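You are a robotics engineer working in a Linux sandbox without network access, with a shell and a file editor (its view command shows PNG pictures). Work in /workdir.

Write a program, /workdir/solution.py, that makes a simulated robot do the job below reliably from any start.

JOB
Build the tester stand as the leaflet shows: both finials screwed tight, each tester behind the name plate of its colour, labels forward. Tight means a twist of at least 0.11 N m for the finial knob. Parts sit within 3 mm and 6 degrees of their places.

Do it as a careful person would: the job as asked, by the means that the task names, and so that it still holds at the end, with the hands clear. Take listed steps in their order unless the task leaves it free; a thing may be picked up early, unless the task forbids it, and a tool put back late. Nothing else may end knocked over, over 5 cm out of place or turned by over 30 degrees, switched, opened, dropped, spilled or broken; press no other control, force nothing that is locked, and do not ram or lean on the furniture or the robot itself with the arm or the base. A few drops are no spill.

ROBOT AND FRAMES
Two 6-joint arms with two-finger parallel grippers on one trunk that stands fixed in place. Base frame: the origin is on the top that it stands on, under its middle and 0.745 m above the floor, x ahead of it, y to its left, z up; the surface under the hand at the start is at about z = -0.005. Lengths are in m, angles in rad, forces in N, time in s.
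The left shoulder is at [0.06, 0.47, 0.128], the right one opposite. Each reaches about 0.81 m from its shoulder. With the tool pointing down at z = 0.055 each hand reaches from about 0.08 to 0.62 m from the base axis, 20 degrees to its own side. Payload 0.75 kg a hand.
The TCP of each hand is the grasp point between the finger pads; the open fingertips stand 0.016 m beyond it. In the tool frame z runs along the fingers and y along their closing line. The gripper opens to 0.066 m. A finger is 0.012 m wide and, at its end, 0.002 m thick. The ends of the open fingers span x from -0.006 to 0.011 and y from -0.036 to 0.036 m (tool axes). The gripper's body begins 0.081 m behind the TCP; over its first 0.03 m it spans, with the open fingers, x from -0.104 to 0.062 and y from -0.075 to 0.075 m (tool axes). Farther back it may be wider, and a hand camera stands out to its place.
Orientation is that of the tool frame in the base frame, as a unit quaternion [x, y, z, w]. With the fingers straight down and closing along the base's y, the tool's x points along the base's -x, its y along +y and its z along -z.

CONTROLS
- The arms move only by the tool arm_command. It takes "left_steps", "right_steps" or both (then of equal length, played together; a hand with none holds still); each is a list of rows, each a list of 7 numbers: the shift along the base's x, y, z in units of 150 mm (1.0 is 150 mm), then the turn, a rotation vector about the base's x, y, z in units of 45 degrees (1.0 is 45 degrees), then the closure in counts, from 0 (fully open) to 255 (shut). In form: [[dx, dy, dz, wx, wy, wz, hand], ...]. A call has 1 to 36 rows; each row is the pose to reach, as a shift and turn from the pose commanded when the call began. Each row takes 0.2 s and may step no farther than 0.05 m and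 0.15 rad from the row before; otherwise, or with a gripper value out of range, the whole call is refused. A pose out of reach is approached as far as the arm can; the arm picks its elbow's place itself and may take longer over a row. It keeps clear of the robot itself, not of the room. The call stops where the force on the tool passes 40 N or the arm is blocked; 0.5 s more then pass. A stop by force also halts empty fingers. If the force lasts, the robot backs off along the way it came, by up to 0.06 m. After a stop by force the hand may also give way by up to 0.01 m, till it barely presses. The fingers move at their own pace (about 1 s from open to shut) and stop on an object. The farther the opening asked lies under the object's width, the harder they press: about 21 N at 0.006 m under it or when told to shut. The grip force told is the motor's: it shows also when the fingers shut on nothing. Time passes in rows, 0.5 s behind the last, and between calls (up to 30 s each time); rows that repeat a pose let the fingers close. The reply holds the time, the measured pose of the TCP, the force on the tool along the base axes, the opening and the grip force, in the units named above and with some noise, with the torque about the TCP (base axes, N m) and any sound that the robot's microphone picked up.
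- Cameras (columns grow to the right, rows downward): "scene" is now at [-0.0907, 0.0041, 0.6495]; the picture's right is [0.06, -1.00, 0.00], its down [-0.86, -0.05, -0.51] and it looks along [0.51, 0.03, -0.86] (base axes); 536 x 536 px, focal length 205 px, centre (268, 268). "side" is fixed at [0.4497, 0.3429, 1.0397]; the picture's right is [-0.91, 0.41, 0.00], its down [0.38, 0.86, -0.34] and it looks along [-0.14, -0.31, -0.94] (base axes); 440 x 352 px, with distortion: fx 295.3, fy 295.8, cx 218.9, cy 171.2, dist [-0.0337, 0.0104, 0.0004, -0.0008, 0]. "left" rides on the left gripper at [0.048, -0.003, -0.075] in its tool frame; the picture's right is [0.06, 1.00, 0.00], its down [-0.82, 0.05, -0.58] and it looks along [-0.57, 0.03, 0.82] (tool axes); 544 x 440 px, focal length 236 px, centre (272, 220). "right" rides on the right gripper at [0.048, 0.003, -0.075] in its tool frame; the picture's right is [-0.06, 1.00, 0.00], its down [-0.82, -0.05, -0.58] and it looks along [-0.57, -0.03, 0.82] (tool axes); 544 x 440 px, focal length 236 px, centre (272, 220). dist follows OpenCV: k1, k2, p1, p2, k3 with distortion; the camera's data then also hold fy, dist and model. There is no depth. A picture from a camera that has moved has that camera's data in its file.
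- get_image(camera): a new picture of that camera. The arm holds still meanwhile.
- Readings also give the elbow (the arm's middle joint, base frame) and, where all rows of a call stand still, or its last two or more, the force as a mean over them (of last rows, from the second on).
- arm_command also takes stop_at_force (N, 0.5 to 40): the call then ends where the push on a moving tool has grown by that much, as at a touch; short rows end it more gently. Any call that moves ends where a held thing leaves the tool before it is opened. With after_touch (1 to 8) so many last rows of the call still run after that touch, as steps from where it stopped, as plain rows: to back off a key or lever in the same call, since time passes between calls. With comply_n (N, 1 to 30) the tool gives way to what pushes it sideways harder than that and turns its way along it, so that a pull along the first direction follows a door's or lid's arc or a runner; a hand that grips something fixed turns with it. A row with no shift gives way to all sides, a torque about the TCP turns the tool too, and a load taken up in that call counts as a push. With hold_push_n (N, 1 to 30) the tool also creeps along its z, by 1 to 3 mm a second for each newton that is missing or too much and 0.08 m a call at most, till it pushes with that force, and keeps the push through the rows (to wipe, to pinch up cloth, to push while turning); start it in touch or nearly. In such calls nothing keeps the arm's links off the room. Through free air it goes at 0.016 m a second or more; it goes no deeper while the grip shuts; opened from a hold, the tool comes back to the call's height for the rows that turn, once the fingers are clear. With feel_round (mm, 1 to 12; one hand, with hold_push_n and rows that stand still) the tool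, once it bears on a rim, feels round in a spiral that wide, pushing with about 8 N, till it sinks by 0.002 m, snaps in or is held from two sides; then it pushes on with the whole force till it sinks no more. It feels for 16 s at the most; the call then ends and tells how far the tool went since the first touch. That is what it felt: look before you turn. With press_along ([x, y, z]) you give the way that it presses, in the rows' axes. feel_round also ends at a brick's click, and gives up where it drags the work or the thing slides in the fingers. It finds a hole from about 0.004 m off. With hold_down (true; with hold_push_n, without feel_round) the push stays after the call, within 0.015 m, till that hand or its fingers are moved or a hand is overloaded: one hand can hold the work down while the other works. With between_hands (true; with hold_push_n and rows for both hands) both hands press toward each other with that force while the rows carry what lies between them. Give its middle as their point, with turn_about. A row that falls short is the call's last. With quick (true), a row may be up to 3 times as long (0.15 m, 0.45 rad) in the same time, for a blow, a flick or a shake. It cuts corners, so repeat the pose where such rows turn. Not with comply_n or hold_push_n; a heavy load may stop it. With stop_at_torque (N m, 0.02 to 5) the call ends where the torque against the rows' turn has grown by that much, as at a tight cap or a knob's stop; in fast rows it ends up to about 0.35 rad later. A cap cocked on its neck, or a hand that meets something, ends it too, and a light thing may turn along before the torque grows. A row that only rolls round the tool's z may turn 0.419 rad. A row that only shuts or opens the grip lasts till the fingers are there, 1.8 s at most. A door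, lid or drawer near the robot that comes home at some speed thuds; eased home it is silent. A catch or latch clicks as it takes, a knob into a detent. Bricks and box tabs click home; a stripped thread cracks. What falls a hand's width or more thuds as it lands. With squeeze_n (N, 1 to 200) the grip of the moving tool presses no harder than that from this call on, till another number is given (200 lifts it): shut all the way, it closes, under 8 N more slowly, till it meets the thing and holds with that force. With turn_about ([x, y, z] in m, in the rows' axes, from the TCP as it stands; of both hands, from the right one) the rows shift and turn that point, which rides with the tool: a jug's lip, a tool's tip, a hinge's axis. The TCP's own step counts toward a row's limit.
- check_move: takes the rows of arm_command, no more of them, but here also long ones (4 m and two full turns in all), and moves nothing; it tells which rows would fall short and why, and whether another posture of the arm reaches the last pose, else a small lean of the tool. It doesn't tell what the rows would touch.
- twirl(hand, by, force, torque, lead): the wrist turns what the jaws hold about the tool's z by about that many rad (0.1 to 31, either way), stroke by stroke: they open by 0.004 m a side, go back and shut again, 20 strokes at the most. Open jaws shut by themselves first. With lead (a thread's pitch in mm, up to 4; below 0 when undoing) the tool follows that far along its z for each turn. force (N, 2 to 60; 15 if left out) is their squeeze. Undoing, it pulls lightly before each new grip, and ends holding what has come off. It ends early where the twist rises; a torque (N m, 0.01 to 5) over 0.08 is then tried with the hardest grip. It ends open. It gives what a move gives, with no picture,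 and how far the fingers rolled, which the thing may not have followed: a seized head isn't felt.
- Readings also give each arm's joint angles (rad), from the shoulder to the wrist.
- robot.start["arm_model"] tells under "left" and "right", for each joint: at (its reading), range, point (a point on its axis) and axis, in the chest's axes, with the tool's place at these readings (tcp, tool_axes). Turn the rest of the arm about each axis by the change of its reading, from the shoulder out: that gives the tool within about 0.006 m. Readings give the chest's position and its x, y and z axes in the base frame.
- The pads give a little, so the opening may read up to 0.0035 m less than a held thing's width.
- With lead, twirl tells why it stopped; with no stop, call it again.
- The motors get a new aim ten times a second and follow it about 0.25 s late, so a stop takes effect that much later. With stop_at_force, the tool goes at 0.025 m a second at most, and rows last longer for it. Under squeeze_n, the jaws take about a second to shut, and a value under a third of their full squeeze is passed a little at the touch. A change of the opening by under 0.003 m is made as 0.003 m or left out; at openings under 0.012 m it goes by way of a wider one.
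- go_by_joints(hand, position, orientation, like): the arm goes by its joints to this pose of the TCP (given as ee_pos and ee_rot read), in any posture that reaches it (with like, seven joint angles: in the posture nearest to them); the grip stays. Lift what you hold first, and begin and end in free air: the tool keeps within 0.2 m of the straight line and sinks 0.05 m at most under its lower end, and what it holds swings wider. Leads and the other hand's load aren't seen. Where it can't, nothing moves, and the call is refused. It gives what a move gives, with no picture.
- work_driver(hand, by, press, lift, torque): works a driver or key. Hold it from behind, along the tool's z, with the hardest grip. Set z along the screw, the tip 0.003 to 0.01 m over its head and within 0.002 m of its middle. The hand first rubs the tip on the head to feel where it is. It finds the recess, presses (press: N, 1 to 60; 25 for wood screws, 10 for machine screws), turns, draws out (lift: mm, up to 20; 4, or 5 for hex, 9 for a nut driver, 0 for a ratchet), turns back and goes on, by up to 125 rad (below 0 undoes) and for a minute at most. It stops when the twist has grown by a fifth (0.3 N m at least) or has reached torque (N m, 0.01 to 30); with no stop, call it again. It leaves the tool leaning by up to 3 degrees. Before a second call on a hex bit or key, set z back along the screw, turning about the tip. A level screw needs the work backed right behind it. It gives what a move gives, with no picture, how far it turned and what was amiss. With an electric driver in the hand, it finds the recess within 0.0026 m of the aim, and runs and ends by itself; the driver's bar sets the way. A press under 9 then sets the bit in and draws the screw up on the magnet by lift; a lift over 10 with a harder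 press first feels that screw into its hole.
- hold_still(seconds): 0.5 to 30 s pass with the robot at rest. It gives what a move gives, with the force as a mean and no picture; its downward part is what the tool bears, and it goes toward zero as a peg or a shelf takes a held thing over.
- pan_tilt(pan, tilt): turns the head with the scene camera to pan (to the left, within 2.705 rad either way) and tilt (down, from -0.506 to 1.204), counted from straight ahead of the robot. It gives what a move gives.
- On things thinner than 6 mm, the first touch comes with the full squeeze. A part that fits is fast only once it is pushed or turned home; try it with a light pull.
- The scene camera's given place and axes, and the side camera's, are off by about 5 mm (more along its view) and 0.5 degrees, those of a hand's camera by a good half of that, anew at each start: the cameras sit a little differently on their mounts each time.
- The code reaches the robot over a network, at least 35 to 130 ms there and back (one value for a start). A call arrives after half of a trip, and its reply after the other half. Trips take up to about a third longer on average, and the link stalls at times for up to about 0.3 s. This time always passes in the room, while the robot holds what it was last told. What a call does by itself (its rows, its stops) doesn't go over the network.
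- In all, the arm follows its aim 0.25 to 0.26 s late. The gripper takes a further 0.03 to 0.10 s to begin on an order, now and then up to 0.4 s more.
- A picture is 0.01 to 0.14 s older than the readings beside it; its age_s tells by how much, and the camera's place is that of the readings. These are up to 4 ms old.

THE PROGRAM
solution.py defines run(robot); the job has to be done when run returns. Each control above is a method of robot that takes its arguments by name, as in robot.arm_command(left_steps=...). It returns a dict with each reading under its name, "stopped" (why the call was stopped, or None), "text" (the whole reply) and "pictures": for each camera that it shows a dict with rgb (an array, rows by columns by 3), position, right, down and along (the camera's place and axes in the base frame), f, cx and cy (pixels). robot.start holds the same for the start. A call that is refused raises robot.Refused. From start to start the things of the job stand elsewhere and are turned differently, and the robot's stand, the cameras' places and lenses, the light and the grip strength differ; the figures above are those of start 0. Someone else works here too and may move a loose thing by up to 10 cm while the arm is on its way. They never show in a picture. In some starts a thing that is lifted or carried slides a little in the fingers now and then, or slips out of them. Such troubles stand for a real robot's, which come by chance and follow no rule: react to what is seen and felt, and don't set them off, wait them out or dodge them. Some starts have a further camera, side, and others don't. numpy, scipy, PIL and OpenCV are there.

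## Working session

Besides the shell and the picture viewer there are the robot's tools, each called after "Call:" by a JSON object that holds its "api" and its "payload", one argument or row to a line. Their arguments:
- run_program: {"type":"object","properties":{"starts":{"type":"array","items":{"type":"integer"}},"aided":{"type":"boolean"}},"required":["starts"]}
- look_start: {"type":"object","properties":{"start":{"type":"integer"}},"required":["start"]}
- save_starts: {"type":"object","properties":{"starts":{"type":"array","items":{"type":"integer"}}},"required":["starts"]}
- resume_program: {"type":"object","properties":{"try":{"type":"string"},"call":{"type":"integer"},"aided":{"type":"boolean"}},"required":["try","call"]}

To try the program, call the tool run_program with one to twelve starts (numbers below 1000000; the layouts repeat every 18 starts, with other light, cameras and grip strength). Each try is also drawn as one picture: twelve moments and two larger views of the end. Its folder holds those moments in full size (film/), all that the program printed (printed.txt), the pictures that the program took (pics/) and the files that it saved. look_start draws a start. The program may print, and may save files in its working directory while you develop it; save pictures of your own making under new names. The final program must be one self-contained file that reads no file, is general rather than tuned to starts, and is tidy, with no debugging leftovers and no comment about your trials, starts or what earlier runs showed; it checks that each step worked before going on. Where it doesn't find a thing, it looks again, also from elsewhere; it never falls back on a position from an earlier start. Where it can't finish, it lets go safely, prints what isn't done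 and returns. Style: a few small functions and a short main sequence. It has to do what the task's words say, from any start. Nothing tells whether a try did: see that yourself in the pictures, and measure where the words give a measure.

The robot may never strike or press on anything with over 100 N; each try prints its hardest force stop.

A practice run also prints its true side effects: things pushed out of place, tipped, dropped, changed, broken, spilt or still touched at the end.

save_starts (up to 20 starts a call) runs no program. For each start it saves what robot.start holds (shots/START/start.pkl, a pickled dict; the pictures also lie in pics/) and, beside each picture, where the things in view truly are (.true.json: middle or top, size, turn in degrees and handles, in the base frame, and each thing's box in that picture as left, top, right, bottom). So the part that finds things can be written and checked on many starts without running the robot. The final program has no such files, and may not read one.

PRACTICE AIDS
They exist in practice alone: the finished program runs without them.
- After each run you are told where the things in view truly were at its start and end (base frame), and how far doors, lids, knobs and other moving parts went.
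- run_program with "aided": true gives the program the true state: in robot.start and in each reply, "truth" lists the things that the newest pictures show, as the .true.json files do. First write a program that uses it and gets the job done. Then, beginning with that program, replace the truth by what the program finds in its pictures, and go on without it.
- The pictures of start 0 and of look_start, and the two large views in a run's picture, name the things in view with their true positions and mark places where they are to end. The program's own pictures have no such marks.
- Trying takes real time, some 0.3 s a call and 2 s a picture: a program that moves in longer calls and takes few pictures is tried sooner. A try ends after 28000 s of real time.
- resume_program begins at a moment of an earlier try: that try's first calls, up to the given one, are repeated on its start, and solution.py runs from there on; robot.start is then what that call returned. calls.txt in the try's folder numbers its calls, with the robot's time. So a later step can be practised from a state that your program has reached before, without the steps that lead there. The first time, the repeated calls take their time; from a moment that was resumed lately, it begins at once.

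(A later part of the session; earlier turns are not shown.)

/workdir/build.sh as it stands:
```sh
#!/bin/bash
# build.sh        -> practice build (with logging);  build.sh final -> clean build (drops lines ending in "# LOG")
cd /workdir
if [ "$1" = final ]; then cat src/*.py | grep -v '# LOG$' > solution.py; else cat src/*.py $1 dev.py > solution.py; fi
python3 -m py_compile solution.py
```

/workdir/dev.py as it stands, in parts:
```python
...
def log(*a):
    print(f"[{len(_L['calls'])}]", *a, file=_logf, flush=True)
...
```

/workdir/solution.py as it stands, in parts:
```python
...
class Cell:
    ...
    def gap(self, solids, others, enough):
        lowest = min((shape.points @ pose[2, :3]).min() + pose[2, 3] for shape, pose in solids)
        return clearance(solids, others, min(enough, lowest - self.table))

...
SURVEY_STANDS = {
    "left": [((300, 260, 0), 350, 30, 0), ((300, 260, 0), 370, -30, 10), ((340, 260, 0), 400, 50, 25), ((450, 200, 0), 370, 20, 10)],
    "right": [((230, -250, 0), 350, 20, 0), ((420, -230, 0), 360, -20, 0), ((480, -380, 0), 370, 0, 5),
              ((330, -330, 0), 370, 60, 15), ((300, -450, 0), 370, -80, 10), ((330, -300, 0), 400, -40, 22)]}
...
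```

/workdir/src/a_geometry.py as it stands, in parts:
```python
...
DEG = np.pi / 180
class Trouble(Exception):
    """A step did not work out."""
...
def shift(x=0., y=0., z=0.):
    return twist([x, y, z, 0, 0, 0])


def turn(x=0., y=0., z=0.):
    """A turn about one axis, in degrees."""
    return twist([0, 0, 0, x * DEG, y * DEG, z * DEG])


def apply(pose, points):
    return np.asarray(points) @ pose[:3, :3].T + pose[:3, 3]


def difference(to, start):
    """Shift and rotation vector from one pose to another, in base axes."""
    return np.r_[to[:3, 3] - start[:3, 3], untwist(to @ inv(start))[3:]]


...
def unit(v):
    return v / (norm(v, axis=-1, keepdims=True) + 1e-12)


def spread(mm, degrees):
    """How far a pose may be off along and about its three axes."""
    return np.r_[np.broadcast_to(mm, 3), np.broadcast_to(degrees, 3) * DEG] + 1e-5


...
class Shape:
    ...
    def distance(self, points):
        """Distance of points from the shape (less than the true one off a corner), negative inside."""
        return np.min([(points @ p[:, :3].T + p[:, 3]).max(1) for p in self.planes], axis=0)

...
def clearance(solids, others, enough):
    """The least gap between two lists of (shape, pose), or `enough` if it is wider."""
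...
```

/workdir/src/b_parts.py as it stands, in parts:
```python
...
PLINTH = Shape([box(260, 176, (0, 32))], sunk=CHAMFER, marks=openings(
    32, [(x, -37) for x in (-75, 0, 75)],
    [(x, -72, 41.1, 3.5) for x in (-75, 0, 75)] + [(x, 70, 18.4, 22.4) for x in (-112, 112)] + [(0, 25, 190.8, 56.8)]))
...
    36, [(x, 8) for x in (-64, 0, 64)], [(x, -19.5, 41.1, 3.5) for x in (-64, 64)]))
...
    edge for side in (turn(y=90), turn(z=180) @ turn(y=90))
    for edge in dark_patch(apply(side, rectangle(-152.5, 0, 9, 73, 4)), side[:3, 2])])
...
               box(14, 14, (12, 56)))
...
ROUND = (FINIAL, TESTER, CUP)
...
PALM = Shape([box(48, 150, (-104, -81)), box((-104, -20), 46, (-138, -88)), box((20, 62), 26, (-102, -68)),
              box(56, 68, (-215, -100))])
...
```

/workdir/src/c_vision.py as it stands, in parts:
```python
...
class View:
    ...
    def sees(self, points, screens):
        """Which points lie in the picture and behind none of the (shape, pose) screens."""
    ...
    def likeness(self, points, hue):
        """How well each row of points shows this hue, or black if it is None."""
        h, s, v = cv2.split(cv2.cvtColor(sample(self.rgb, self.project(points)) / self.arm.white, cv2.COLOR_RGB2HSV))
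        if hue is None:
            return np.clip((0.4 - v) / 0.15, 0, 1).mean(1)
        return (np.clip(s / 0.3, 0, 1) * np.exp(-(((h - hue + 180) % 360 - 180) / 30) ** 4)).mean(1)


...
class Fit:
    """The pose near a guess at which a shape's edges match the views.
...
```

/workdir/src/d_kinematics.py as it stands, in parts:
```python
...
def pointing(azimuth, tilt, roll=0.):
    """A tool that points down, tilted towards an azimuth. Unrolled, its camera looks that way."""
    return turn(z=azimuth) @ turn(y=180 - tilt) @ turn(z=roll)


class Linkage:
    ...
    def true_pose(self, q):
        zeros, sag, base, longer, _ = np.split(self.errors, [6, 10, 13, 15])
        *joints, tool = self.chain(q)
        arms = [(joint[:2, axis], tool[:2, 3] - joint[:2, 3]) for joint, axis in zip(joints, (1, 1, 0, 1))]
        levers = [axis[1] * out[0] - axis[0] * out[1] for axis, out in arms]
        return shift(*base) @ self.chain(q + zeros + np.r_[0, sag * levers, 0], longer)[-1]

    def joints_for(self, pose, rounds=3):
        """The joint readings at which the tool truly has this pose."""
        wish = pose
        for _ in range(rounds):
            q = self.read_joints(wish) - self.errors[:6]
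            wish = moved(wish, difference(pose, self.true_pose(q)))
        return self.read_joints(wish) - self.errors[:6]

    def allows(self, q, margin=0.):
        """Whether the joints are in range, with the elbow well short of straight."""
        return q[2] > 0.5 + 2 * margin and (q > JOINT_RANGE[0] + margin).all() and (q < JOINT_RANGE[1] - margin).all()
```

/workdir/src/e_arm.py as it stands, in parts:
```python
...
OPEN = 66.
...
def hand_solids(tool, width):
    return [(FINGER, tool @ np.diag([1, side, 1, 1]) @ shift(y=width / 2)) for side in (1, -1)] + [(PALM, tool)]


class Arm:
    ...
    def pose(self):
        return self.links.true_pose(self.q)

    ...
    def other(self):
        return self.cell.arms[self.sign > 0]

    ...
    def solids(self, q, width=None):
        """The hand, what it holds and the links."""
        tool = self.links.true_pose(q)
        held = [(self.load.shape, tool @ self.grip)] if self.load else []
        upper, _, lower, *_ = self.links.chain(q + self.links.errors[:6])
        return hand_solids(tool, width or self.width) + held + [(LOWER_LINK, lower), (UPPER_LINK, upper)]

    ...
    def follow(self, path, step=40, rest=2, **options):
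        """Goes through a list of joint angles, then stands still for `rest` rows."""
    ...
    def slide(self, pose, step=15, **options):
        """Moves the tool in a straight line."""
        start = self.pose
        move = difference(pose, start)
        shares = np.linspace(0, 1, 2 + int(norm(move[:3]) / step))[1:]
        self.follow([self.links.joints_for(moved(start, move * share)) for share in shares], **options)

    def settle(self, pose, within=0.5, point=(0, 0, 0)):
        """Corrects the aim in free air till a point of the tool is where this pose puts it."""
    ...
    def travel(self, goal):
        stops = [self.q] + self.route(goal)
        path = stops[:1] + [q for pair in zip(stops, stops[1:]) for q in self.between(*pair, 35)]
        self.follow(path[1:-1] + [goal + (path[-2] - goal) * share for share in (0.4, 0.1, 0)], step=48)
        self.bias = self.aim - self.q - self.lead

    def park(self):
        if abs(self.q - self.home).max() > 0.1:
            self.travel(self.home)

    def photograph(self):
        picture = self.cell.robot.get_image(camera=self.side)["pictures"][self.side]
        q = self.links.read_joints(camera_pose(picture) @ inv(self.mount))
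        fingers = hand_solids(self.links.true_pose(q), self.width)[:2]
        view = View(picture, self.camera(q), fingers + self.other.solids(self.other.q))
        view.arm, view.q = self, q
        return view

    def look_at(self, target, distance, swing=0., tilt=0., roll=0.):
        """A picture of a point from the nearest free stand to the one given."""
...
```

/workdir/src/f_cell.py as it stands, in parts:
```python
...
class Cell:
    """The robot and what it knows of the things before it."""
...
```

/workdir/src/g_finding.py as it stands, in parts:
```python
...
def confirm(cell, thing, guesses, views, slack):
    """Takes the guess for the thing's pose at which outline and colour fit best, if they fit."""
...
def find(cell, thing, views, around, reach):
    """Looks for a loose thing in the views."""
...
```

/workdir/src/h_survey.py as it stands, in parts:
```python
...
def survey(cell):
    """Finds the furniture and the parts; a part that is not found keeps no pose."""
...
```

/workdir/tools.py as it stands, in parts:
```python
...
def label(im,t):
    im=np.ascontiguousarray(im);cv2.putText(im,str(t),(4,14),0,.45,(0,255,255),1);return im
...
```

View /workdir/v/a.png

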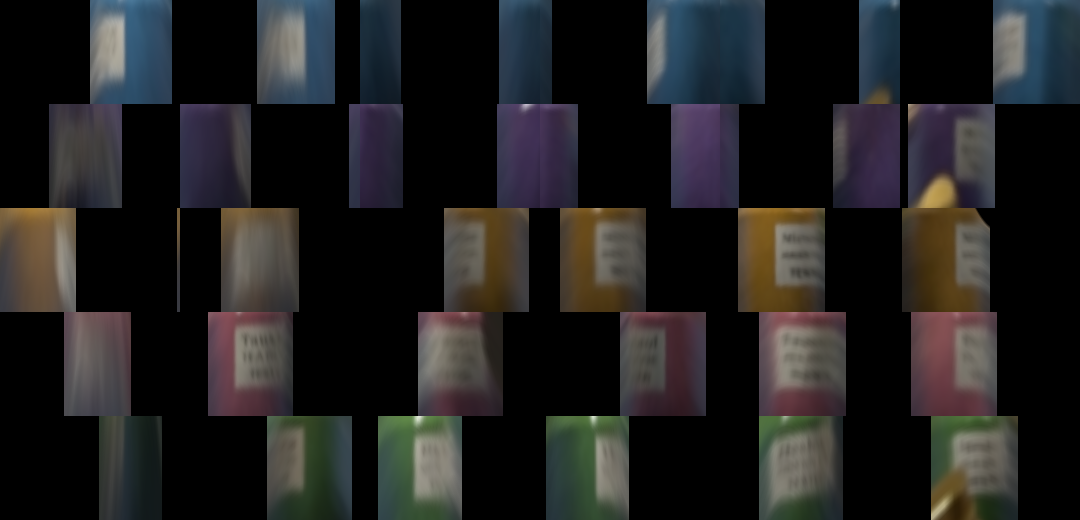

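```bash
cd /workdir && cat >> src/g_finding.py <<'E'


def read_label(cell, tester):
    """Turns a tester's pose about its axis so that its front is where its views show the label."""
    angles = np.arange(0, 360, 1.5)
    outward = np.c_[np.sin(angles * DEG), -np.cos(angles * DEG), 0 * angles]
    points = apply(tester.pose, 15 * outward[:, None] + np.outer(range(27, 52, 3), [0, 0, 1]))
    white = np.zeros(len(angles))
    for view in tester.views:
        ray = view.pose[:3, 3] - points[:, 4]
        facing = (outward @ tester.pose[:3, :3].T * unit(ray)).sum(1)
        weight = (np.maximum(facing - 0.25, 0) * 150 / norm(ray, axis=1)) ** 2
        seen = view.sees(points.reshape(-1, 3), cell.solids(tester)).reshape(len(angles), -1)
        white += weight * (seen * (1 - 2 * view.likeness(points.reshape(-1, 1, 3), tester.hue).reshape(seen.shape))).mean(1)
    score = (np.cos((angles[:, None] - angles) * DEG) > np.cos(68 * DEG)) @ white
    x, y, _ = np.exp(5 * (score - score.max())) @ outward
    tester.pose = tester.pose @ turn(z=np.arctan2(x, -y) / DEG)


def track(cell, thing, view, slack, screens=()):
    """Corrects a thing's pose from a view that shows enough of it."""
    fit = Fit(thing.shape, thing.pose, [view], slack, cell.solids(thing) + list(screens))
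    if fit.quality > 0.45 and fit.count > 60:
        cell.move(thing, fit.pose)
        return True
    return False


def search(cell, thing, around):
    """Looks for a thing that is not where it was thought: near a point, then everywhere."""
    thing.pose, views = None, []
    around = np.r_[around[:2], cell.table]
    nearer = cell.arms[int(around[1] < 0)]
    rounds = [(nearer, [(around, 270, swing, 10) for swing in (-60, 0, 60)], around, 144)]
    rounds += [(arm, [((330, 0, 0), 340, swing, 10) for swing in (-40, 40)] + SURVEY_STANDS[arm.side], (340, 0, 0), (288, 576))
               for arm in (nearer, nearer.other)]
    for arm, stands, middle, reach in rounds:
        arm.other.park()
        views += [arm.look_at(np.array(target), *stand) for target, *stand in stands]
        if find(cell, thing, views, middle, reach):
            return
    raise Trouble(f"the {thing.name} is not to be found")
E
cat > src/i_planning.py <<'E'


# ---------------------------------------------------------------- choosing a grip

class Grip:
    """The tool's pose on a part. Grips of one kind are the same but for the part's symmetry."""

    def __init__(self, shape, point, azimuth, tilt, width, cost, beyond=0):
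        self.pose = shift(*point) @ pointing(azimuth, tilt) @ shift(z=-beyond)
        self.tilt, self.width, self.cost = tilt, width, cost
        self.kind = (point, tilt, width, {FINIAL: 0, CUP: 0, POST: azimuth % 180}.get(shape, azimuth))


def grips(shape, points, azimuths, tilts, width, cost=0., beyond=0):
    """Grips at the given points; the first point and the first tilt are the best."""
    found = [Grip(shape, point, azimuth, tilt, width, cost + 2 * points.index(point) + abs(tilt - tilts[0]) / 8, beyond)
             for point, azimuth, tilt in product(points, azimuths, tilts)]
    return [grip for grip in found if PALM.distance(apply(inv(grip.pose), shape.points)).min() > 8]


ACROSS, ALONG, ALL_ROUND = (0, 180), (90, 270), range(0, 360, 15)
GRIPS = {
    PLINTH: grips(PLINTH, [(0, -12.5, 28)], ACROSS, [-10], 18, beyond=14),
    RISER: grips(RISER, [(0, 0, 27), (0, 0, 37)], ACROSS, [0, 20, -20, 35], 56)
    + grips(RISER, [(0, -17.8, 40)], ACROSS, [0, 15, -20], 20.4, cost=8),
    POST: grips(POST, [(0, 0, 150), (0, 0, 172)], ACROSS, [15, 0, 30, 40, 50, 65, -20, -35, -50], 22)
    + grips(POST, [(0, 0, 150), (0, 0, 172)], ALONG, [15, 0, 30, 50, 65, -30], 18, cost=2),
    HEADER: grips(HEADER, [(0, 0, 62), (-35, 0, 62), (-70, 0, 62), (35, 0, 62)], ACROSS, [0, 15, 30, -15, -30], 3),
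    PLATE: grips(PLATE, [(0, 0, 22)], ALONG, [15, 0, 30, -15, -30], 40, beyond=8)
    + grips(PLATE, [(0, 0, 22)], ACROSS, [0, 20, 35, -20], 3, cost=8, beyond=8),
    FINIAL: grips(FINIAL, [(0, 0, 10), (0, 0, 13)], ALL_ROUND[::2], [0, 25, -25, 50, -40], 24, beyond=9),
    TESTER: grips(TESTER, [(0, 0, 46)], ALL_ROUND, [25, 10, 40, 55, 70, -5, -20, -35, -50], 30),
    CUP: grips(CUP, [(0, 0, 42)], ALL_ROUND, [25, 10, 40, 55, 70, -5, -20, -35, -50], 30)}
LIFT = 35


def backed_off(tool, by=65):
    return shift(*by * unit([0, 0, 1] - tool[:3, 2])) @ tool


def merit(cell, arm, thing, grip, pose, depth):
    """How much room the arm has to take the thing from this pose or leave it there; None if it can't."""
    tool = pose @ grip.pose
    if tool[2, 2] > -0.3 or abs(tool[2, 1]) > 0.2:
        return None
    stands = [arm.links.joints_for(at, 0) for at in (shift(z=8) @ tool, backed_off(tool), shift(z=depth + LIFT) @ tool)]
    if not all(arm.links.allows(q, 0.03) for q in stands):
        return None
    others, width, room = cell.solids(thing), min(grip.width + 14, OPEN), 16
    if cell.gap(hand_solids(tool, width), others, 1) < 1:
        return None
    for q, opening in zip(stands, (width, OPEN, grip.width)):
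        room = cell.gap(arm.solids(q, opening), others, room)
    at_ease = sum(arm.links.allows(q, margin) for q in stands for margin in (0.08, 0.15))
    return room + 0.7 * at_ease - grip.cost if room > 4 else None


def ways(cell, thing, pose, depth, wanted=None, usable=None):
    """The best (merit, grip) at a pose for each (arm, kind of grip), or for those wanted."""
    best = {}
    for arm, grip in product(cell.arms, usable or GRIPS[thing.shape]):
        if wanted is None or (arm, grip.kind) in wanted:
            value = merit(cell, arm, thing, grip, pose, depth)
            if value is not None and value > best.get((arm, grip.kind), [-np.inf])[0]:
                best[arm, grip.kind] = value, grip
    return best


def best_move(taking, leaving, pose):
    """The arm, the grip and the thing's end pose that suit both ends best, or None."""
    both = [key for key in taking if key in leaving]
    if not both:
        return None
    key = max(both, key=lambda key: taking[key][0] + leaving[key][0] + min(taking[key][0], leaving[key][0]))
    log("move", key[0].side, key[1], taking[key][0], leaving[key][0], len(both))  # LOG
    return key[0], taking[key][1], pose @ leaving[key][1].pose @ inv(taking[key][1].pose)
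E
cat > src/j_handling.py <<'E'


# ---------------------------------------------------------------- picking and placing

def look_again(cell, arm, thing):
    """Checks from where the hand is that the thing has not been moved, and locates it finely."""
    view = arm.photograph()
    before, views = thing.pose, thing.views
    spin = 0 if thing.shape in ROUND else 1.5
    if thing.shape is PLINTH:
        return track(cell, thing, view, spread([5, 5, 1], [0, 0, 2]))
    if not confirm(cell, thing, [before], [view], spread([2.5, 2.5, 1.5], [0.7, 0.7, spin])):
        return False
    if norm(thing.pose[:3, 3] - before[:3, 3]) < 5:
        thing.views = [view] + views[:5]
    return True


def pick(cell, arm, thing, grip):
    arm.other.park()
    arm.opening = OPEN
    arm.travel(arm.links.joints_for(backed_off(thing.pose @ grip.pose)))
    if not look_again(cell, arm, thing):
        raise Trouble(f"the {thing.name} is not where it was")
    tool = thing.pose @ grip.pose
    arm.opening = min(grip.width + 16, OPEN)
    arm.slide(backed_off(tool, 32))
    arm.settle(backed_off(tool, 32), 1.5)
    arm.slide(tool, step=8)
    arm.settle(tool, 0.8)
    arm.opening = 0
    arm.follow([], rest=8)
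    log("gripped", thing.name, arm.width, difference(arm.pose, tool) / spread(1, 1))  # LOG
    if not max(grip.width - 5, 0.7) < arm.width < grip.width + 3:
        raise Trouble(f"the fingers missed the {thing.name}")
    arm.load, arm.grip = thing, inv(arm.pose) @ thing.pose
    above = shift(z=thing.sunk + LIFT) @ tool
    thing.sunk, thing.holder, thing.done, thing.views = 0, None, False, []
    arm.slide(above, step=6)
    arm.settle(above, 4)
    log("lifted", arm.width, cell.readings[arm.side + "_contact_force"])  # LOG


def check_hold(cell, arm, thing, base):
    """Locates the held thing and what it is to go on, in the same picture."""
    view = arm.photograph()
    tool = arm.links.true_pose(view.q)
    held = [(thing.shape, tool @ arm.grip)]
    if base:
        track(cell, cell.plinth, view, spread([2.5, 2.5, 1], [0, 0, 0.7]), held)
    if base is cell.riser:
        track(cell, base, view, spread(0.5, [0, 0, 0.2]), held)
    slack = spread([2, 1, 2], [1.5, 4, 2])
    fit = Fit(thing.shape, held[0][1], [view], slack, cell.solids(), tool)
    if fit.quality > 0.35:
        arm.grip = inv(tool) @ fit.pose


def lower(arm, goal, depth):
    """Lowers the held thing onto its goal, pushing lightly. Returns how far above it the thing stays."""
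    def tool(height):
        return shift(z=height) @ goal @ inv(arm.grip)

    arm.slide(tool(depth + 4), step=4)
    arm.settle(tool(depth + 4), 0.5, arm.grip[:3, 3])
    log("hover", difference(arm.pose @ arm.grip, goal) / spread(1, 1))  # LOG
    for height in (depth - 4, -6):
        arm.slide(tool(height), step=3)
        log("down", height, difference(arm.pose @ arm.grip, goal) / spread(1, 1), arm.cell.readings[arm.side + "_contact_force"])  # LOG
    return (arm.pose @ arm.grip)[2, 3] - goal[2, 3]


def let_go(arm):
    """Takes the push off, opens a little and backs away."""
    arm.follow([arm.q])
    if arm.load:
        arm.load.pose = arm.pose @ arm.grip
    arm.load, arm.opening = None, min(arm.width + 16, OPEN)
    arm.follow([], rest=5)
    arm.slide(backed_off(arm.pose), step=10, rest=0)
    arm.opening = OPEN
    arm.follow([], rest=4)


def place(cell, arm, thing, goal, depth, base):
    seat = inv(base.pose) @ goal if base else None
    arm.travel(arm.links.joints_for(shift(z=depth + LIFT) @ goal @ inv(arm.grip)))
    arm.slide(shift(z=depth + 16) @ goal @ inv(arm.grip))
    check_hold(cell, arm, thing, base)
    goal = base.pose @ seat if base else goal
    lower(arm, goal, depth)
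    let_go(arm)
    thing.sunk, thing.holder = depth, base
    look_again(cell, arm, thing)
    log("placed", thing.name, difference(thing.pose, goal) / spread(1, 1))  # LOG


def transfer(cell, thing, goal, depth, base):
    taking = ways(cell, thing, thing.pose, thing.sunk)
    move = best_move(taking, ways(cell, thing, goal, depth, taking), goal)
    if not move:
        raise Trouble(f"no hand can bring the {thing.name} to its place")
    arm, grip, goal = move
    pick(cell, arm, thing, grip)
    place(cell, arm, thing, goal, depth, base)


def plinth_place(cell):
    """The free place nearest to the middle, close before the robot, for the plinth to face it."""
    places = [shift(x, y, cell.table) @ turn(z=FACING + angle) for x, y, angle in sorted(
        product(range(215, 330, 15), range(-120, 121, 5), range(-9, 10, 3)), key=lambda p: p[0] + 2 * abs(p[1]) + 3 * abs(p[2])))]
    return next(place for place in places if clearance([(PLINTH, place)], cell.solids(cell.plinth), 8) >= 8)
E
cat > src/z_main.py <<'E'


def run(robot):
    cell = Cell(robot)
    survey(cell)
    transfer(cell, cell.plinth, plinth_place(cell), 0, None)
    for thing in cell.things[1:4]:
        transfer(cell, thing, thing.base.pose @ thing.seat, thing.depth, thing.base)
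    for arm in cell.arms:
        arm.park()
E
./build.sh
```

```text
  File "solution.py", line 1074
    product(range(215, 330, 15), range(-120, 121, 5), range(-9, 10, 3)), key=lambda p: p[0] + 2 * abs(p[1]) + 3 * abs(p[2])))]
                                                                                                                            ^
SyntaxError: closing parenthesis ')' does not match opening parenthesis '[' on line 1073
```

Call:
{"api": "run_program", "payload": {
  "starts": [0,14],
  "aided": true
}}

```text
start 0: the program crashed; ended at 0 s after 0 calls; force stops 0; side effects: none; picture: runs/009_start0/film.png
truly, at the start (base frame, m): display plinth middle [0.223, 0.002, 0.011], turned 82.0 degrees; riser middle [0.312, 0.385, 0.027], turned -102.0 degrees; display post middle [0.394, -0.207, 0.097], turned -93.0 degrees; display post middle [0.387, -0.357, 0.097], turned -93.0 degrees; header card middle [0.397, 0.286, 0.035], turned -90.0 degrees; name plate middle [0.25, 0.214, 0.013], turned -90.0 degrees; tester middle [0.249, -0.316, 0.053], turned -58.0 degrees; name plate middle [0.185, 0.246, 0.013], turned -90.0 degrees; tester middle [0.319, -0.204, 0.053], turned -68.0 degrees; name plate middle [0.25, 0.358, 0.013], turned -90.0 degrees; tester middle [0.313, -0.354, 0.053], turned -83.0 degrees; name plate middle [0.185, 0.326, 0.013], turned -90.0 degrees; tester middle [0.326, -0.262, 0.053], turned -8.0 degrees; name plate middle [0.25, 0.286, 0.013], turned -90.0 degrees; tester middle [0.253, -0.236, 0.053], turned -108.0 degrees; blotter cup middle [0.477, -0.317, 0.009], turned 87.0 degrees
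truly, at the end (base frame, m): display plinth middle [0.223, 0.002, 0.011], turned 82.0 degrees; riser middle [0.312, 0.385, 0.027], turned -102.0 degrees; display post middle [0.394, -0.207, 0.097], turned -93.0 degrees; display post middle [0.387, -0.357, 0.097], turned -93.0 degrees; header card middle [0.397, 0.286, 0.035], turned -90.0 degrees; name plate middle [0.25, 0.214, 0.013], turned -90.0 degrees; tester middle [0.249, -0.316, 0.053], turned -58.0 degrees; name plate middle [0.185, 0.246, 0.013], turned -90.0 degrees; tester middle [0.319, -0.204, 0.053], turned -68.0 degrees; name plate middle [0.25, 0.358, 0.013], turned -90.0 degrees; tester middle [0.313, -0.354, 0.053], turned -83.0 degrees; name plate middle [0.185, 0.326, 0.013], turned -90.0 degrees; tester middle [0.326, -0.262, 0.053], turned -8.0 degrees; name plate middle [0.25, 0.286, 0.013], turned -90.0 degrees; tester middle [0.253, -0.236, 0.053], turned -108.0 degrees; blotter cup middle [0.477, -0.317, 0.009], turned 87.0 degrees
Traceback (most recent call last):
  File "solution.py", line 1074
    product(range(215, 330, 15), range(-120, 121, 5), range(-9, 10, 3)), key=lambda p: p[0] + 2 * abs(p[1]) + 3 * abs(p[2])))]
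                                                                                                                            ^
SyntaxError: closing parenthesis ')' does not match opening parenthesis '[' on line 1073

start 14: the program crashed; ended at 0 s after 0 calls; force stops 0; side effects: none; picture: runs/009_start14/film.png
truly, at the start (base frame, m): display plinth middle [0.373, -0.003, 0.007], turned 6.0 degrees; riser middle [0.373, 0.297, 0.023], turned 91.0 degrees; display post middle [0.453, -0.192, 0.094], turned -88.0 degrees; display post middle [0.457, -0.342, 0.094], turned -88.0 degrees; header card middle [0.463, 0.27, 0.031], turned -88.0 degrees; name plate middle [0.318, 0.193, 0.009], turned -88.0 degrees; tester middle [0.316, -0.311, 0.049], turned -53.0 degrees; name plate middle [0.252, 0.223, 0.009], turned -88.0 degrees; tester middle [0.378, -0.195, 0.049], turned -63.0 degrees; name plate middle [0.314, 0.337, 0.009], turned -88.0 degrees; tester middle [0.382, -0.344, 0.049], turned -78.0 degrees; name plate middle [0.25, 0.303, 0.009], turned -88.0 degrees; tester middle [0.369, -0.262, 0.049], turned 55.0 degrees; name plate middle [0.316, 0.265, 0.009], turned -88.0 degrees; tester middle [0.314, -0.231, 0.049], turned -103.0 degrees; blotter cup middle [0.546, -0.254, 0.006], turned -84.0 degrees
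truly, at the end (base frame, m): display plinth middle [0.373, -0.003, 0.007], turned 6.0 degrees; riser middle [0.373, 0.297, 0.023], turned 91.0 degrees; display post middle [0.453, -0.192, 0.094], turned -88.0 degrees; display post middle [0.457, -0.342, 0.094], turned -88.0 degrees; header card middle [0.463, 0.27, 0.031], turned -88.0 degrees; name plate middle [0.318, 0.193, 0.009], turned -88.0 degrees; tester middle [0.316, -0.311, 0.049], turned -53.0 degrees; name plate middle [0.252, 0.223, 0.009], turned -88.0 degrees; tester middle [0.378, -0.195, 0.049], turned -63.0 degrees; name plate middle [0.314, 0.337, 0.009], turned -88.0 degrees; tester middle [0.382, -0.344, 0.049], turned -78.0 degrees; name plate middle [0.25, 0.303, 0.009], turned -88.0 degrees; tester middle [0.369, -0.262, 0.049], turned 55.0 degrees; name plate middle [0.316, 0.265, 0.009], turned -88.0 degrees; tester middle [0.314, -0.231, 0.049], turned -103.0 degrees; blotter cup middle [0.546, -0.254, 0.006], turned -84.0 degrees
Traceback (most recent call last):
  File "solution.py", line 1074
    product(range(215, 330, 15), range(-120, 121, 5), range(-9, 10, 3)), key=lambda p: p[0] + 2 * abs(p[1]) + 3 * abs(p[2])))]
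                                                                                                                            ^
SyntaxError: closing parenthesis ')' does not match opening parenthesis '[' on line 1073
```

```bash
cd /workdir && for d in runs/009*; do echo $d; grep -v -E 'sight_plinth|colour|confirm' $d/log.txt | cut -c1-200; done
```

```text
runs/009_start0
runs/009_start14grep: runs/009_start0/log.txt: No such file or directory
grep: runs/009_start14/log.txt: No such file or directory
```

```bash
cd /workdir && ls -la . src && cat build.sh && wc -l src/*.py
```

```text
.:
total 276
drwxr-xr-x  9 agent agent   4096 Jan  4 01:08 .
drwxr-xr-x 22 root  root    4096 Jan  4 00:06 ..
drwxr-xr-x  2 agent agent   4096 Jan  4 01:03 __pycache__
-rwxr-xr-x  1 agent agent    292 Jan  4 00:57 build.sh
-rw-r--r--  1 agent agent 109219 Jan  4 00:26 cal1.pkl
-rw-r--r--  1 agent agent   3216 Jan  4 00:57 dev.py
-rw-r--r--  1 agent agent   1219 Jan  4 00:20 kin.py
-rw-r--r--  1 agent agent   1912 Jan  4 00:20 lib0.py
-rw-r--r--  1 agent agent   2578 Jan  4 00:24 meas.py
-rw-r--r--  1 agent agent   3566 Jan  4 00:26 meas2.py
-rw-r--r--  1 agent agent   1877 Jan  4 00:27 meas3.py
-rw-r--r--  1 agent agent   3602 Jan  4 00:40 meas4.py
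-rw-r--r--  1 agent agent   1371 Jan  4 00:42 meas5.py
-rw-r--r--  1 agent agent   1649 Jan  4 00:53 meas6.py
-rw-r--r--  1 agent agent    822 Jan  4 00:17 mont.py
-rw-r--r--  1 agent agent    396 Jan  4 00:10 montage.py
drwxr-xr-x  2 agent agent   4096 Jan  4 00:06 pics
drwxr-xr-x 19 agent agent   4096 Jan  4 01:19 runs
drwxr-xr-x 20 agent agent   4096 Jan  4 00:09 shots
-rw-r--r--  1 agent agent  56657 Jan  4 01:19 solution.py
drwxr-xr-x  2 agent agent   4096 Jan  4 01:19 src
drwxr-xr-x  3 agent agent   4096 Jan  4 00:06 start0
-rw-r--r--  1 agent agent    715 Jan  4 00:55 t1.py
-rw-r--r--  1 agent agent    475 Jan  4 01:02 t2.py
-rw-r--r--  1 agent agent    803 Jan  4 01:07 t3.py
-rw-r--r--  1 agent agent   1325 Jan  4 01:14 t4.py
-rw-r--r--  1 agent agent   5385 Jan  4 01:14 tools.py
drwxr-xr-x  2 agent agent   4096 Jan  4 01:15 v

src:
total 80
drwxr-xr-x 2 agent agent 4096 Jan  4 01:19 .
drwxr-xr-x 9 agent agent 4096 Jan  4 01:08 ..
-rw-r--r-- 1 agent agent 5707 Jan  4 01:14 a_geometry.py
-rw-r--r-- 1 agent agent 2768 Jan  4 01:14 b_parts.py
-rw-r--r-- 1 agent agent 9019 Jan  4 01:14 c_vision.py
-rw-r--r-- 1 agent agent 3280 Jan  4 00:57 d_kinematics.py
-rw-r--r-- 1 agent agent 8075 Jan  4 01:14 e_arm.py
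-rw-r--r-- 1 agent agent 3711 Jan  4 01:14 f_cell.py
-rw-r--r-- 1 agent agent 6328 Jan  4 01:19 g_finding.py
-rw-r--r-- 1 agent agent 5534 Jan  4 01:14 h_survey.py
-rw-r--r-- 1 agent agent 4056 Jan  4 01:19 i_planning.py
-rw-r--r-- 1 agent agent 4679 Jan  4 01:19 j_handling.py
-rw-r--r-- 1 agent agent  284 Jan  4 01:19 z_main.py
#!/bin/bash
# build.sh        -> practice build (with logging);  build.sh final -> clean build (drops lines ending in "# LOG")
cd /workdir
if [ "$1" = final ]; then cat src/*.py | grep -v '# LOG$' > solution.py; else cat src/*.py $1 dev.py > solution.py; fi
python3 -m py_compile solution.py
  151 src/a_geometry.py
   43 src/b_parts.py
  164 src/c_vision.py
   61 src/d_kinematics.py
  166 src/e_arm.py
   71 src/f_cell.py
  127 src/g_finding.py
  104 src/h_survey.py
   76 src/i_planning.py
  112 src/j_handling.py
   10 src/z_main.py
 1085 total
```

```bash
cd /workdir && cat src/a_geometry.py src/b_parts.py
```

```text
"""Builds the counter tester stand of the leaflet with two arms.

Lengths are in mm and poses are 4 x 4 matrices in the base frame. Things are located by fitting
their outlines to the pictures; the arms are calibrated in the same way against the plinth.
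"""
from itertools import product

import cv2
import numpy as np
from numpy.linalg import inv, norm
from scipy.optimize import least_squares
from scipy.spatial import ConvexHull
from scipy.spatial.distance import cdist
from scipy.spatial.transform import Rotation

RNG = np.random.default_rng(0)
DEG = np.pi / 180


class Trouble(Exception):
    """A step did not work out."""


# ---------------------------------------------------------------- poses

def twist(v):
    """The pose with the shift v[:3] and the rotation vector v[3:]."""
    pose = np.eye(4)
    pose[:3, :3] = cv2.Rodrigues(np.array(v[3:], float))[0]
    pose[:3, 3] = v[:3]
    return pose


def untwist(pose):
    return np.r_[pose[:3, 3], Rotation.from_matrix(pose[:3, :3]).as_rotvec()]


def shift(x=0., y=0., z=0.):
    return twist([x, y, z, 0, 0, 0])


def turn(x=0., y=0., z=0.):
    """A turn about one axis, in degrees."""
    return twist([0, 0, 0, x * DEG, y * DEG, z * DEG])


def apply(pose, points):
    return np.asarray(points) @ pose[:3, :3].T + pose[:3, 3]


def difference(to, start):
    """Shift and rotation vector from one pose to another, in base axes."""
    return np.r_[to[:3, 3] - start[:3, 3], untwist(to @ inv(start))[3:]]


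def moved(pose, by):
    """The pose after a shift and a turn about its own origin, in base axes."""
    result = twist(by) @ pose
    result[:3, 3] = pose[:3, 3] + by[:3]
    return result


def heading(pose):
    return np.arctan2(pose[1, 0], pose[0, 0]) / DEG


def unit(v):
    return v / (norm(v, axis=-1, keepdims=True) + 1e-12)


def spread(mm, degrees):
    """How far a pose may be off along and about its three axes."""
    return np.r_[np.broadcast_to(mm, 3), np.broadcast_to(degrees, 3) * DEG] + 1e-5


# ---------------------------------------------------------------- shapes

def box(x, y, z):
    """Corners of a box; each side is given as a range or as a size about zero."""
    return np.array(list(product(*[s if np.ndim(s) else (-s / 2, s / 2) for s in (x, y, z)])), float)


def circle(x, y, z, radius, count=24):
    a = np.arange(count) * 2 * np.pi / count
    return np.c_[x + radius * np.cos(a), y + radius * np.sin(a), np.full(count, z)]


def rectangle(x, y, z, length, width):
    return np.array([(-1, -1, 0), (1, -1, 0), (1, 1, 0), (-1, 1, 0)]) * [length / 2, width / 2, 0] + [x, y, z]


def lathe(*profile):
    return np.vstack([circle(0, 0, z, radius) for radius, z in profile])


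def dark_patch(loop, normal=(0, 0, 1)):
    """Edges of a dark patch on a face; the loop runs anticlockwise as seen from outside."""
    return [(a, b, normal, normal) for a, b in zip(loop, np.roll(loop, -1, axis=0))]


class Shape:
    """Convex pieces, marks on them and inner points (`core`) at which the thing's colour shows.

    An edge is two ends and the normals of its two faces.
    """

    def __init__(self, pieces, core=None, marks=(), sunk=0.):
        edges, self.planes, self.core, self.sunk = [], [], core, sunk
        for points in pieces:
            hull = ConvexHull(points)
            self.planes.append(np.unique(hull.equations.round(4), axis=0))
            normals = hull.equations[:, :3]
            for (face, corner), other in np.ndenumerate(hull.neighbors):
                if face < other and normals[face] @ normals[other] < 0.9999:
                    a, b = points[np.delete(hull.simplices[face], corner)]
                    edges.append((a, b, normals[face], normals[other]))
        self.edges = np.array(edges + list(marks), float)
        self.is_mark = np.arange(len(self.edges)) >= len(edges)
        self.is_sharp = (self.edges[:, 2] * self.edges[:, 3]).sum(1) < 0.3
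        points = np.vstack([*pieces] + [np.linspace(a, b, 2 + int(norm(b - a) / 4)) for a, b, *_ in edges])
        self.points = points[np.unique(points // 5, axis=0, return_index=True)[1]]
        self.middle = (points.min(0) + points.max(0)) / 2
        self.radius = norm(points - self.middle, axis=1).max()

    def distance(self, points):
        """Distance of points from the shape (less than the true one off a corner), negative inside."""
        return np.min([(points @ p[:, :3].T + p[:, 3]).max(1) for p in self.planes], axis=0)

    def hides(self, eye, points, swell):
        """Which points the shape, swollen by so much, hides from the eye."""
        hidden = np.zeros(len(points), bool)
        rays = points - eye
        along = np.clip(rays @ (self.middle - eye) / (rays * rays).sum(1), 0, 1)
        near = norm(eye + rays * along[:, None] - self.middle, axis=1) < self.radius + swell
        for planes in self.planes if near.any() else ():
            rate = rays[near] @ planes[:, :3].T + 1e-9
            meet = (swell - planes[:, :3] @ eye - planes[:, 3]) / rate
            enter, leave = np.where(rate < 0, meet, 0).max(1), np.where(rate > 0, meet, 1).min(1)
            hidden[near] |= enter < leave
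        return hidden



def clearance(solids, others, enough):
    """The least gap between two lists of (shape, pose), or `enough` if it is wider."""
    for (a, at), (b, bt) in product(solids, others):
        if norm(at[:3, :3] @ a.middle + at[:3, 3] - bt[:3, :3] @ b.middle - bt[:3, 3]) < a.radius + b.radius + enough:
            pose = inv(bt) @ at
            if b.distance(apply(pose, [a.middle]))[0] < a.radius + enough:
                enough = min(enough, b.distance(apply(pose, a.points)).min(), a.distance(apply(inv(pose), b.points)).min())
    return enough


# ---------------------------------------------------------------- the parts and the robot's body
# A part's origin is the middle of its foot; its x runs to the right and its front faces -y.

CHAMFER = 1.25


def openings(z, wells, rectangles):
    loops = [circle(x, y, z - CHAMFER, 15.6) for x, y in wells]
    loops += [rectangle(x, y, z - CHAMFER, *size) for x, y, *size in rectangles]
    return [edge for loop in loops for edge in dark_patch(loop)]


PLINTH = Shape([box(260, 176, (0, 32))], sunk=CHAMFER, marks=openings(
    32, [(x, -37) for x in (-75, 0, 75)],
    [(x, -72, 41.1, 3.5) for x in (-75, 0, 75)] + [(x, 70, 18.4, 22.4) for x in (-112, 112)] + [(0, 25, 190.8, 56.8)]))
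RISER = Shape([box(190, 56, (0, 36))], box(100, 20, (10, 30)), sunk=CHAMFER, marks=openings(
    36, [(x, 8) for x in (-64, 0, 64)], [(x, -19.5, 41.1, 3.5) for x in (-64, 64)]))
POST = Shape([box(18, 22, (0, 189)), lathe((3, 189), (3, 197))], box(8, 12, (90, 170)), marks=[
    edge for side in (turn(y=90), turn(z=180) @ turn(y=90))
    for edge in dark_patch(apply(side, rectangle(-152.5, 0, 9, 73, 4)), side[:3, 2])])
HEADER = Shape([box(214, 3, (0, 72))], box(190, 0, (20, 66)))
PLATE = Shape([box(40, 3, (0, 28))], box(33, 0, (14, 25)))
FINIAL = Shape([lathe((11.9, 0), (11.9, 13), (10.25, 16.2), (6.5, 19), (2, 20))], circle(0, 0, 10, 6, 6))
TESTER = Shape([lathe((15, 0), (15, 60.5), (8, 66)), lathe((9, 66), (9, 77)), lathe((5.9, 77), (5.9, 88))],
               box(14, 14, (12, 56)))
CUP = Shape([lathe((15, 0), (15, 54.5)), lathe((10, 54.5), (10, 94))], box(12, 12, (8, 25)))
ROUND = (FINIAL, TESTER, CUP)
MATS = {"left": Shape([box(239, 271, (0, 14))]), "right": Shape([box(238, 260, (0, 14))])}
LEAFLET = Shape([apply(turn(x=-30), box(420, 2, (0, 297)))])
TABLE = Shape([box(1216, 792, (-2, 0))])
WALLS = Shape([box((615, 700), 900, (0, 900)), box((-700, -630), 900, (0, 900)), box(1400, (400, 500), (0, 900))])
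UNEXPLORED = Shape([box((120, 620), (-400, 400), (0, 200)), box((300, 620), (-560, 0), (0, 200)), box((530, 800), 900, (0, 280))])
POLE = Shape([lathe((50, -20), (50, 55)), np.vstack([circle(15, 0, 40, 28), circle(-110, 0, 650, 28)])])

FINGER = Shape([np.array([(7.7, 0, 16), (7.7, 2, 16), (-3.5, 0, 12), (-3.5, 2, 12), (13, 0, -10), (-10, 0, -12), (-22, 5, -58),
                          (-24, 24, -54), (22, 8, -67), (27, 31, -52), *box(44, (8, 28), (-81, -80))])])
PALM = Shape([box(48, 150, (-104, -81)), box((-104, -20), 46, (-138, -88)), box((20, 62), 26, (-102, -68)),
              box(56, 68, (-215, -100))])
LOWER_LINK = Shape([box((-320, 25), 64, 56)])
UPPER_LINK = Shape([np.vstack([lathe((28, 100), (28, 320)), box((40, 85), 90, (275, 325))])])
ARM_BASE = Shape([box((-200, 104), 208, (-20, 20)), lathe((95, 20), (85, 80), (50, 160))])
```

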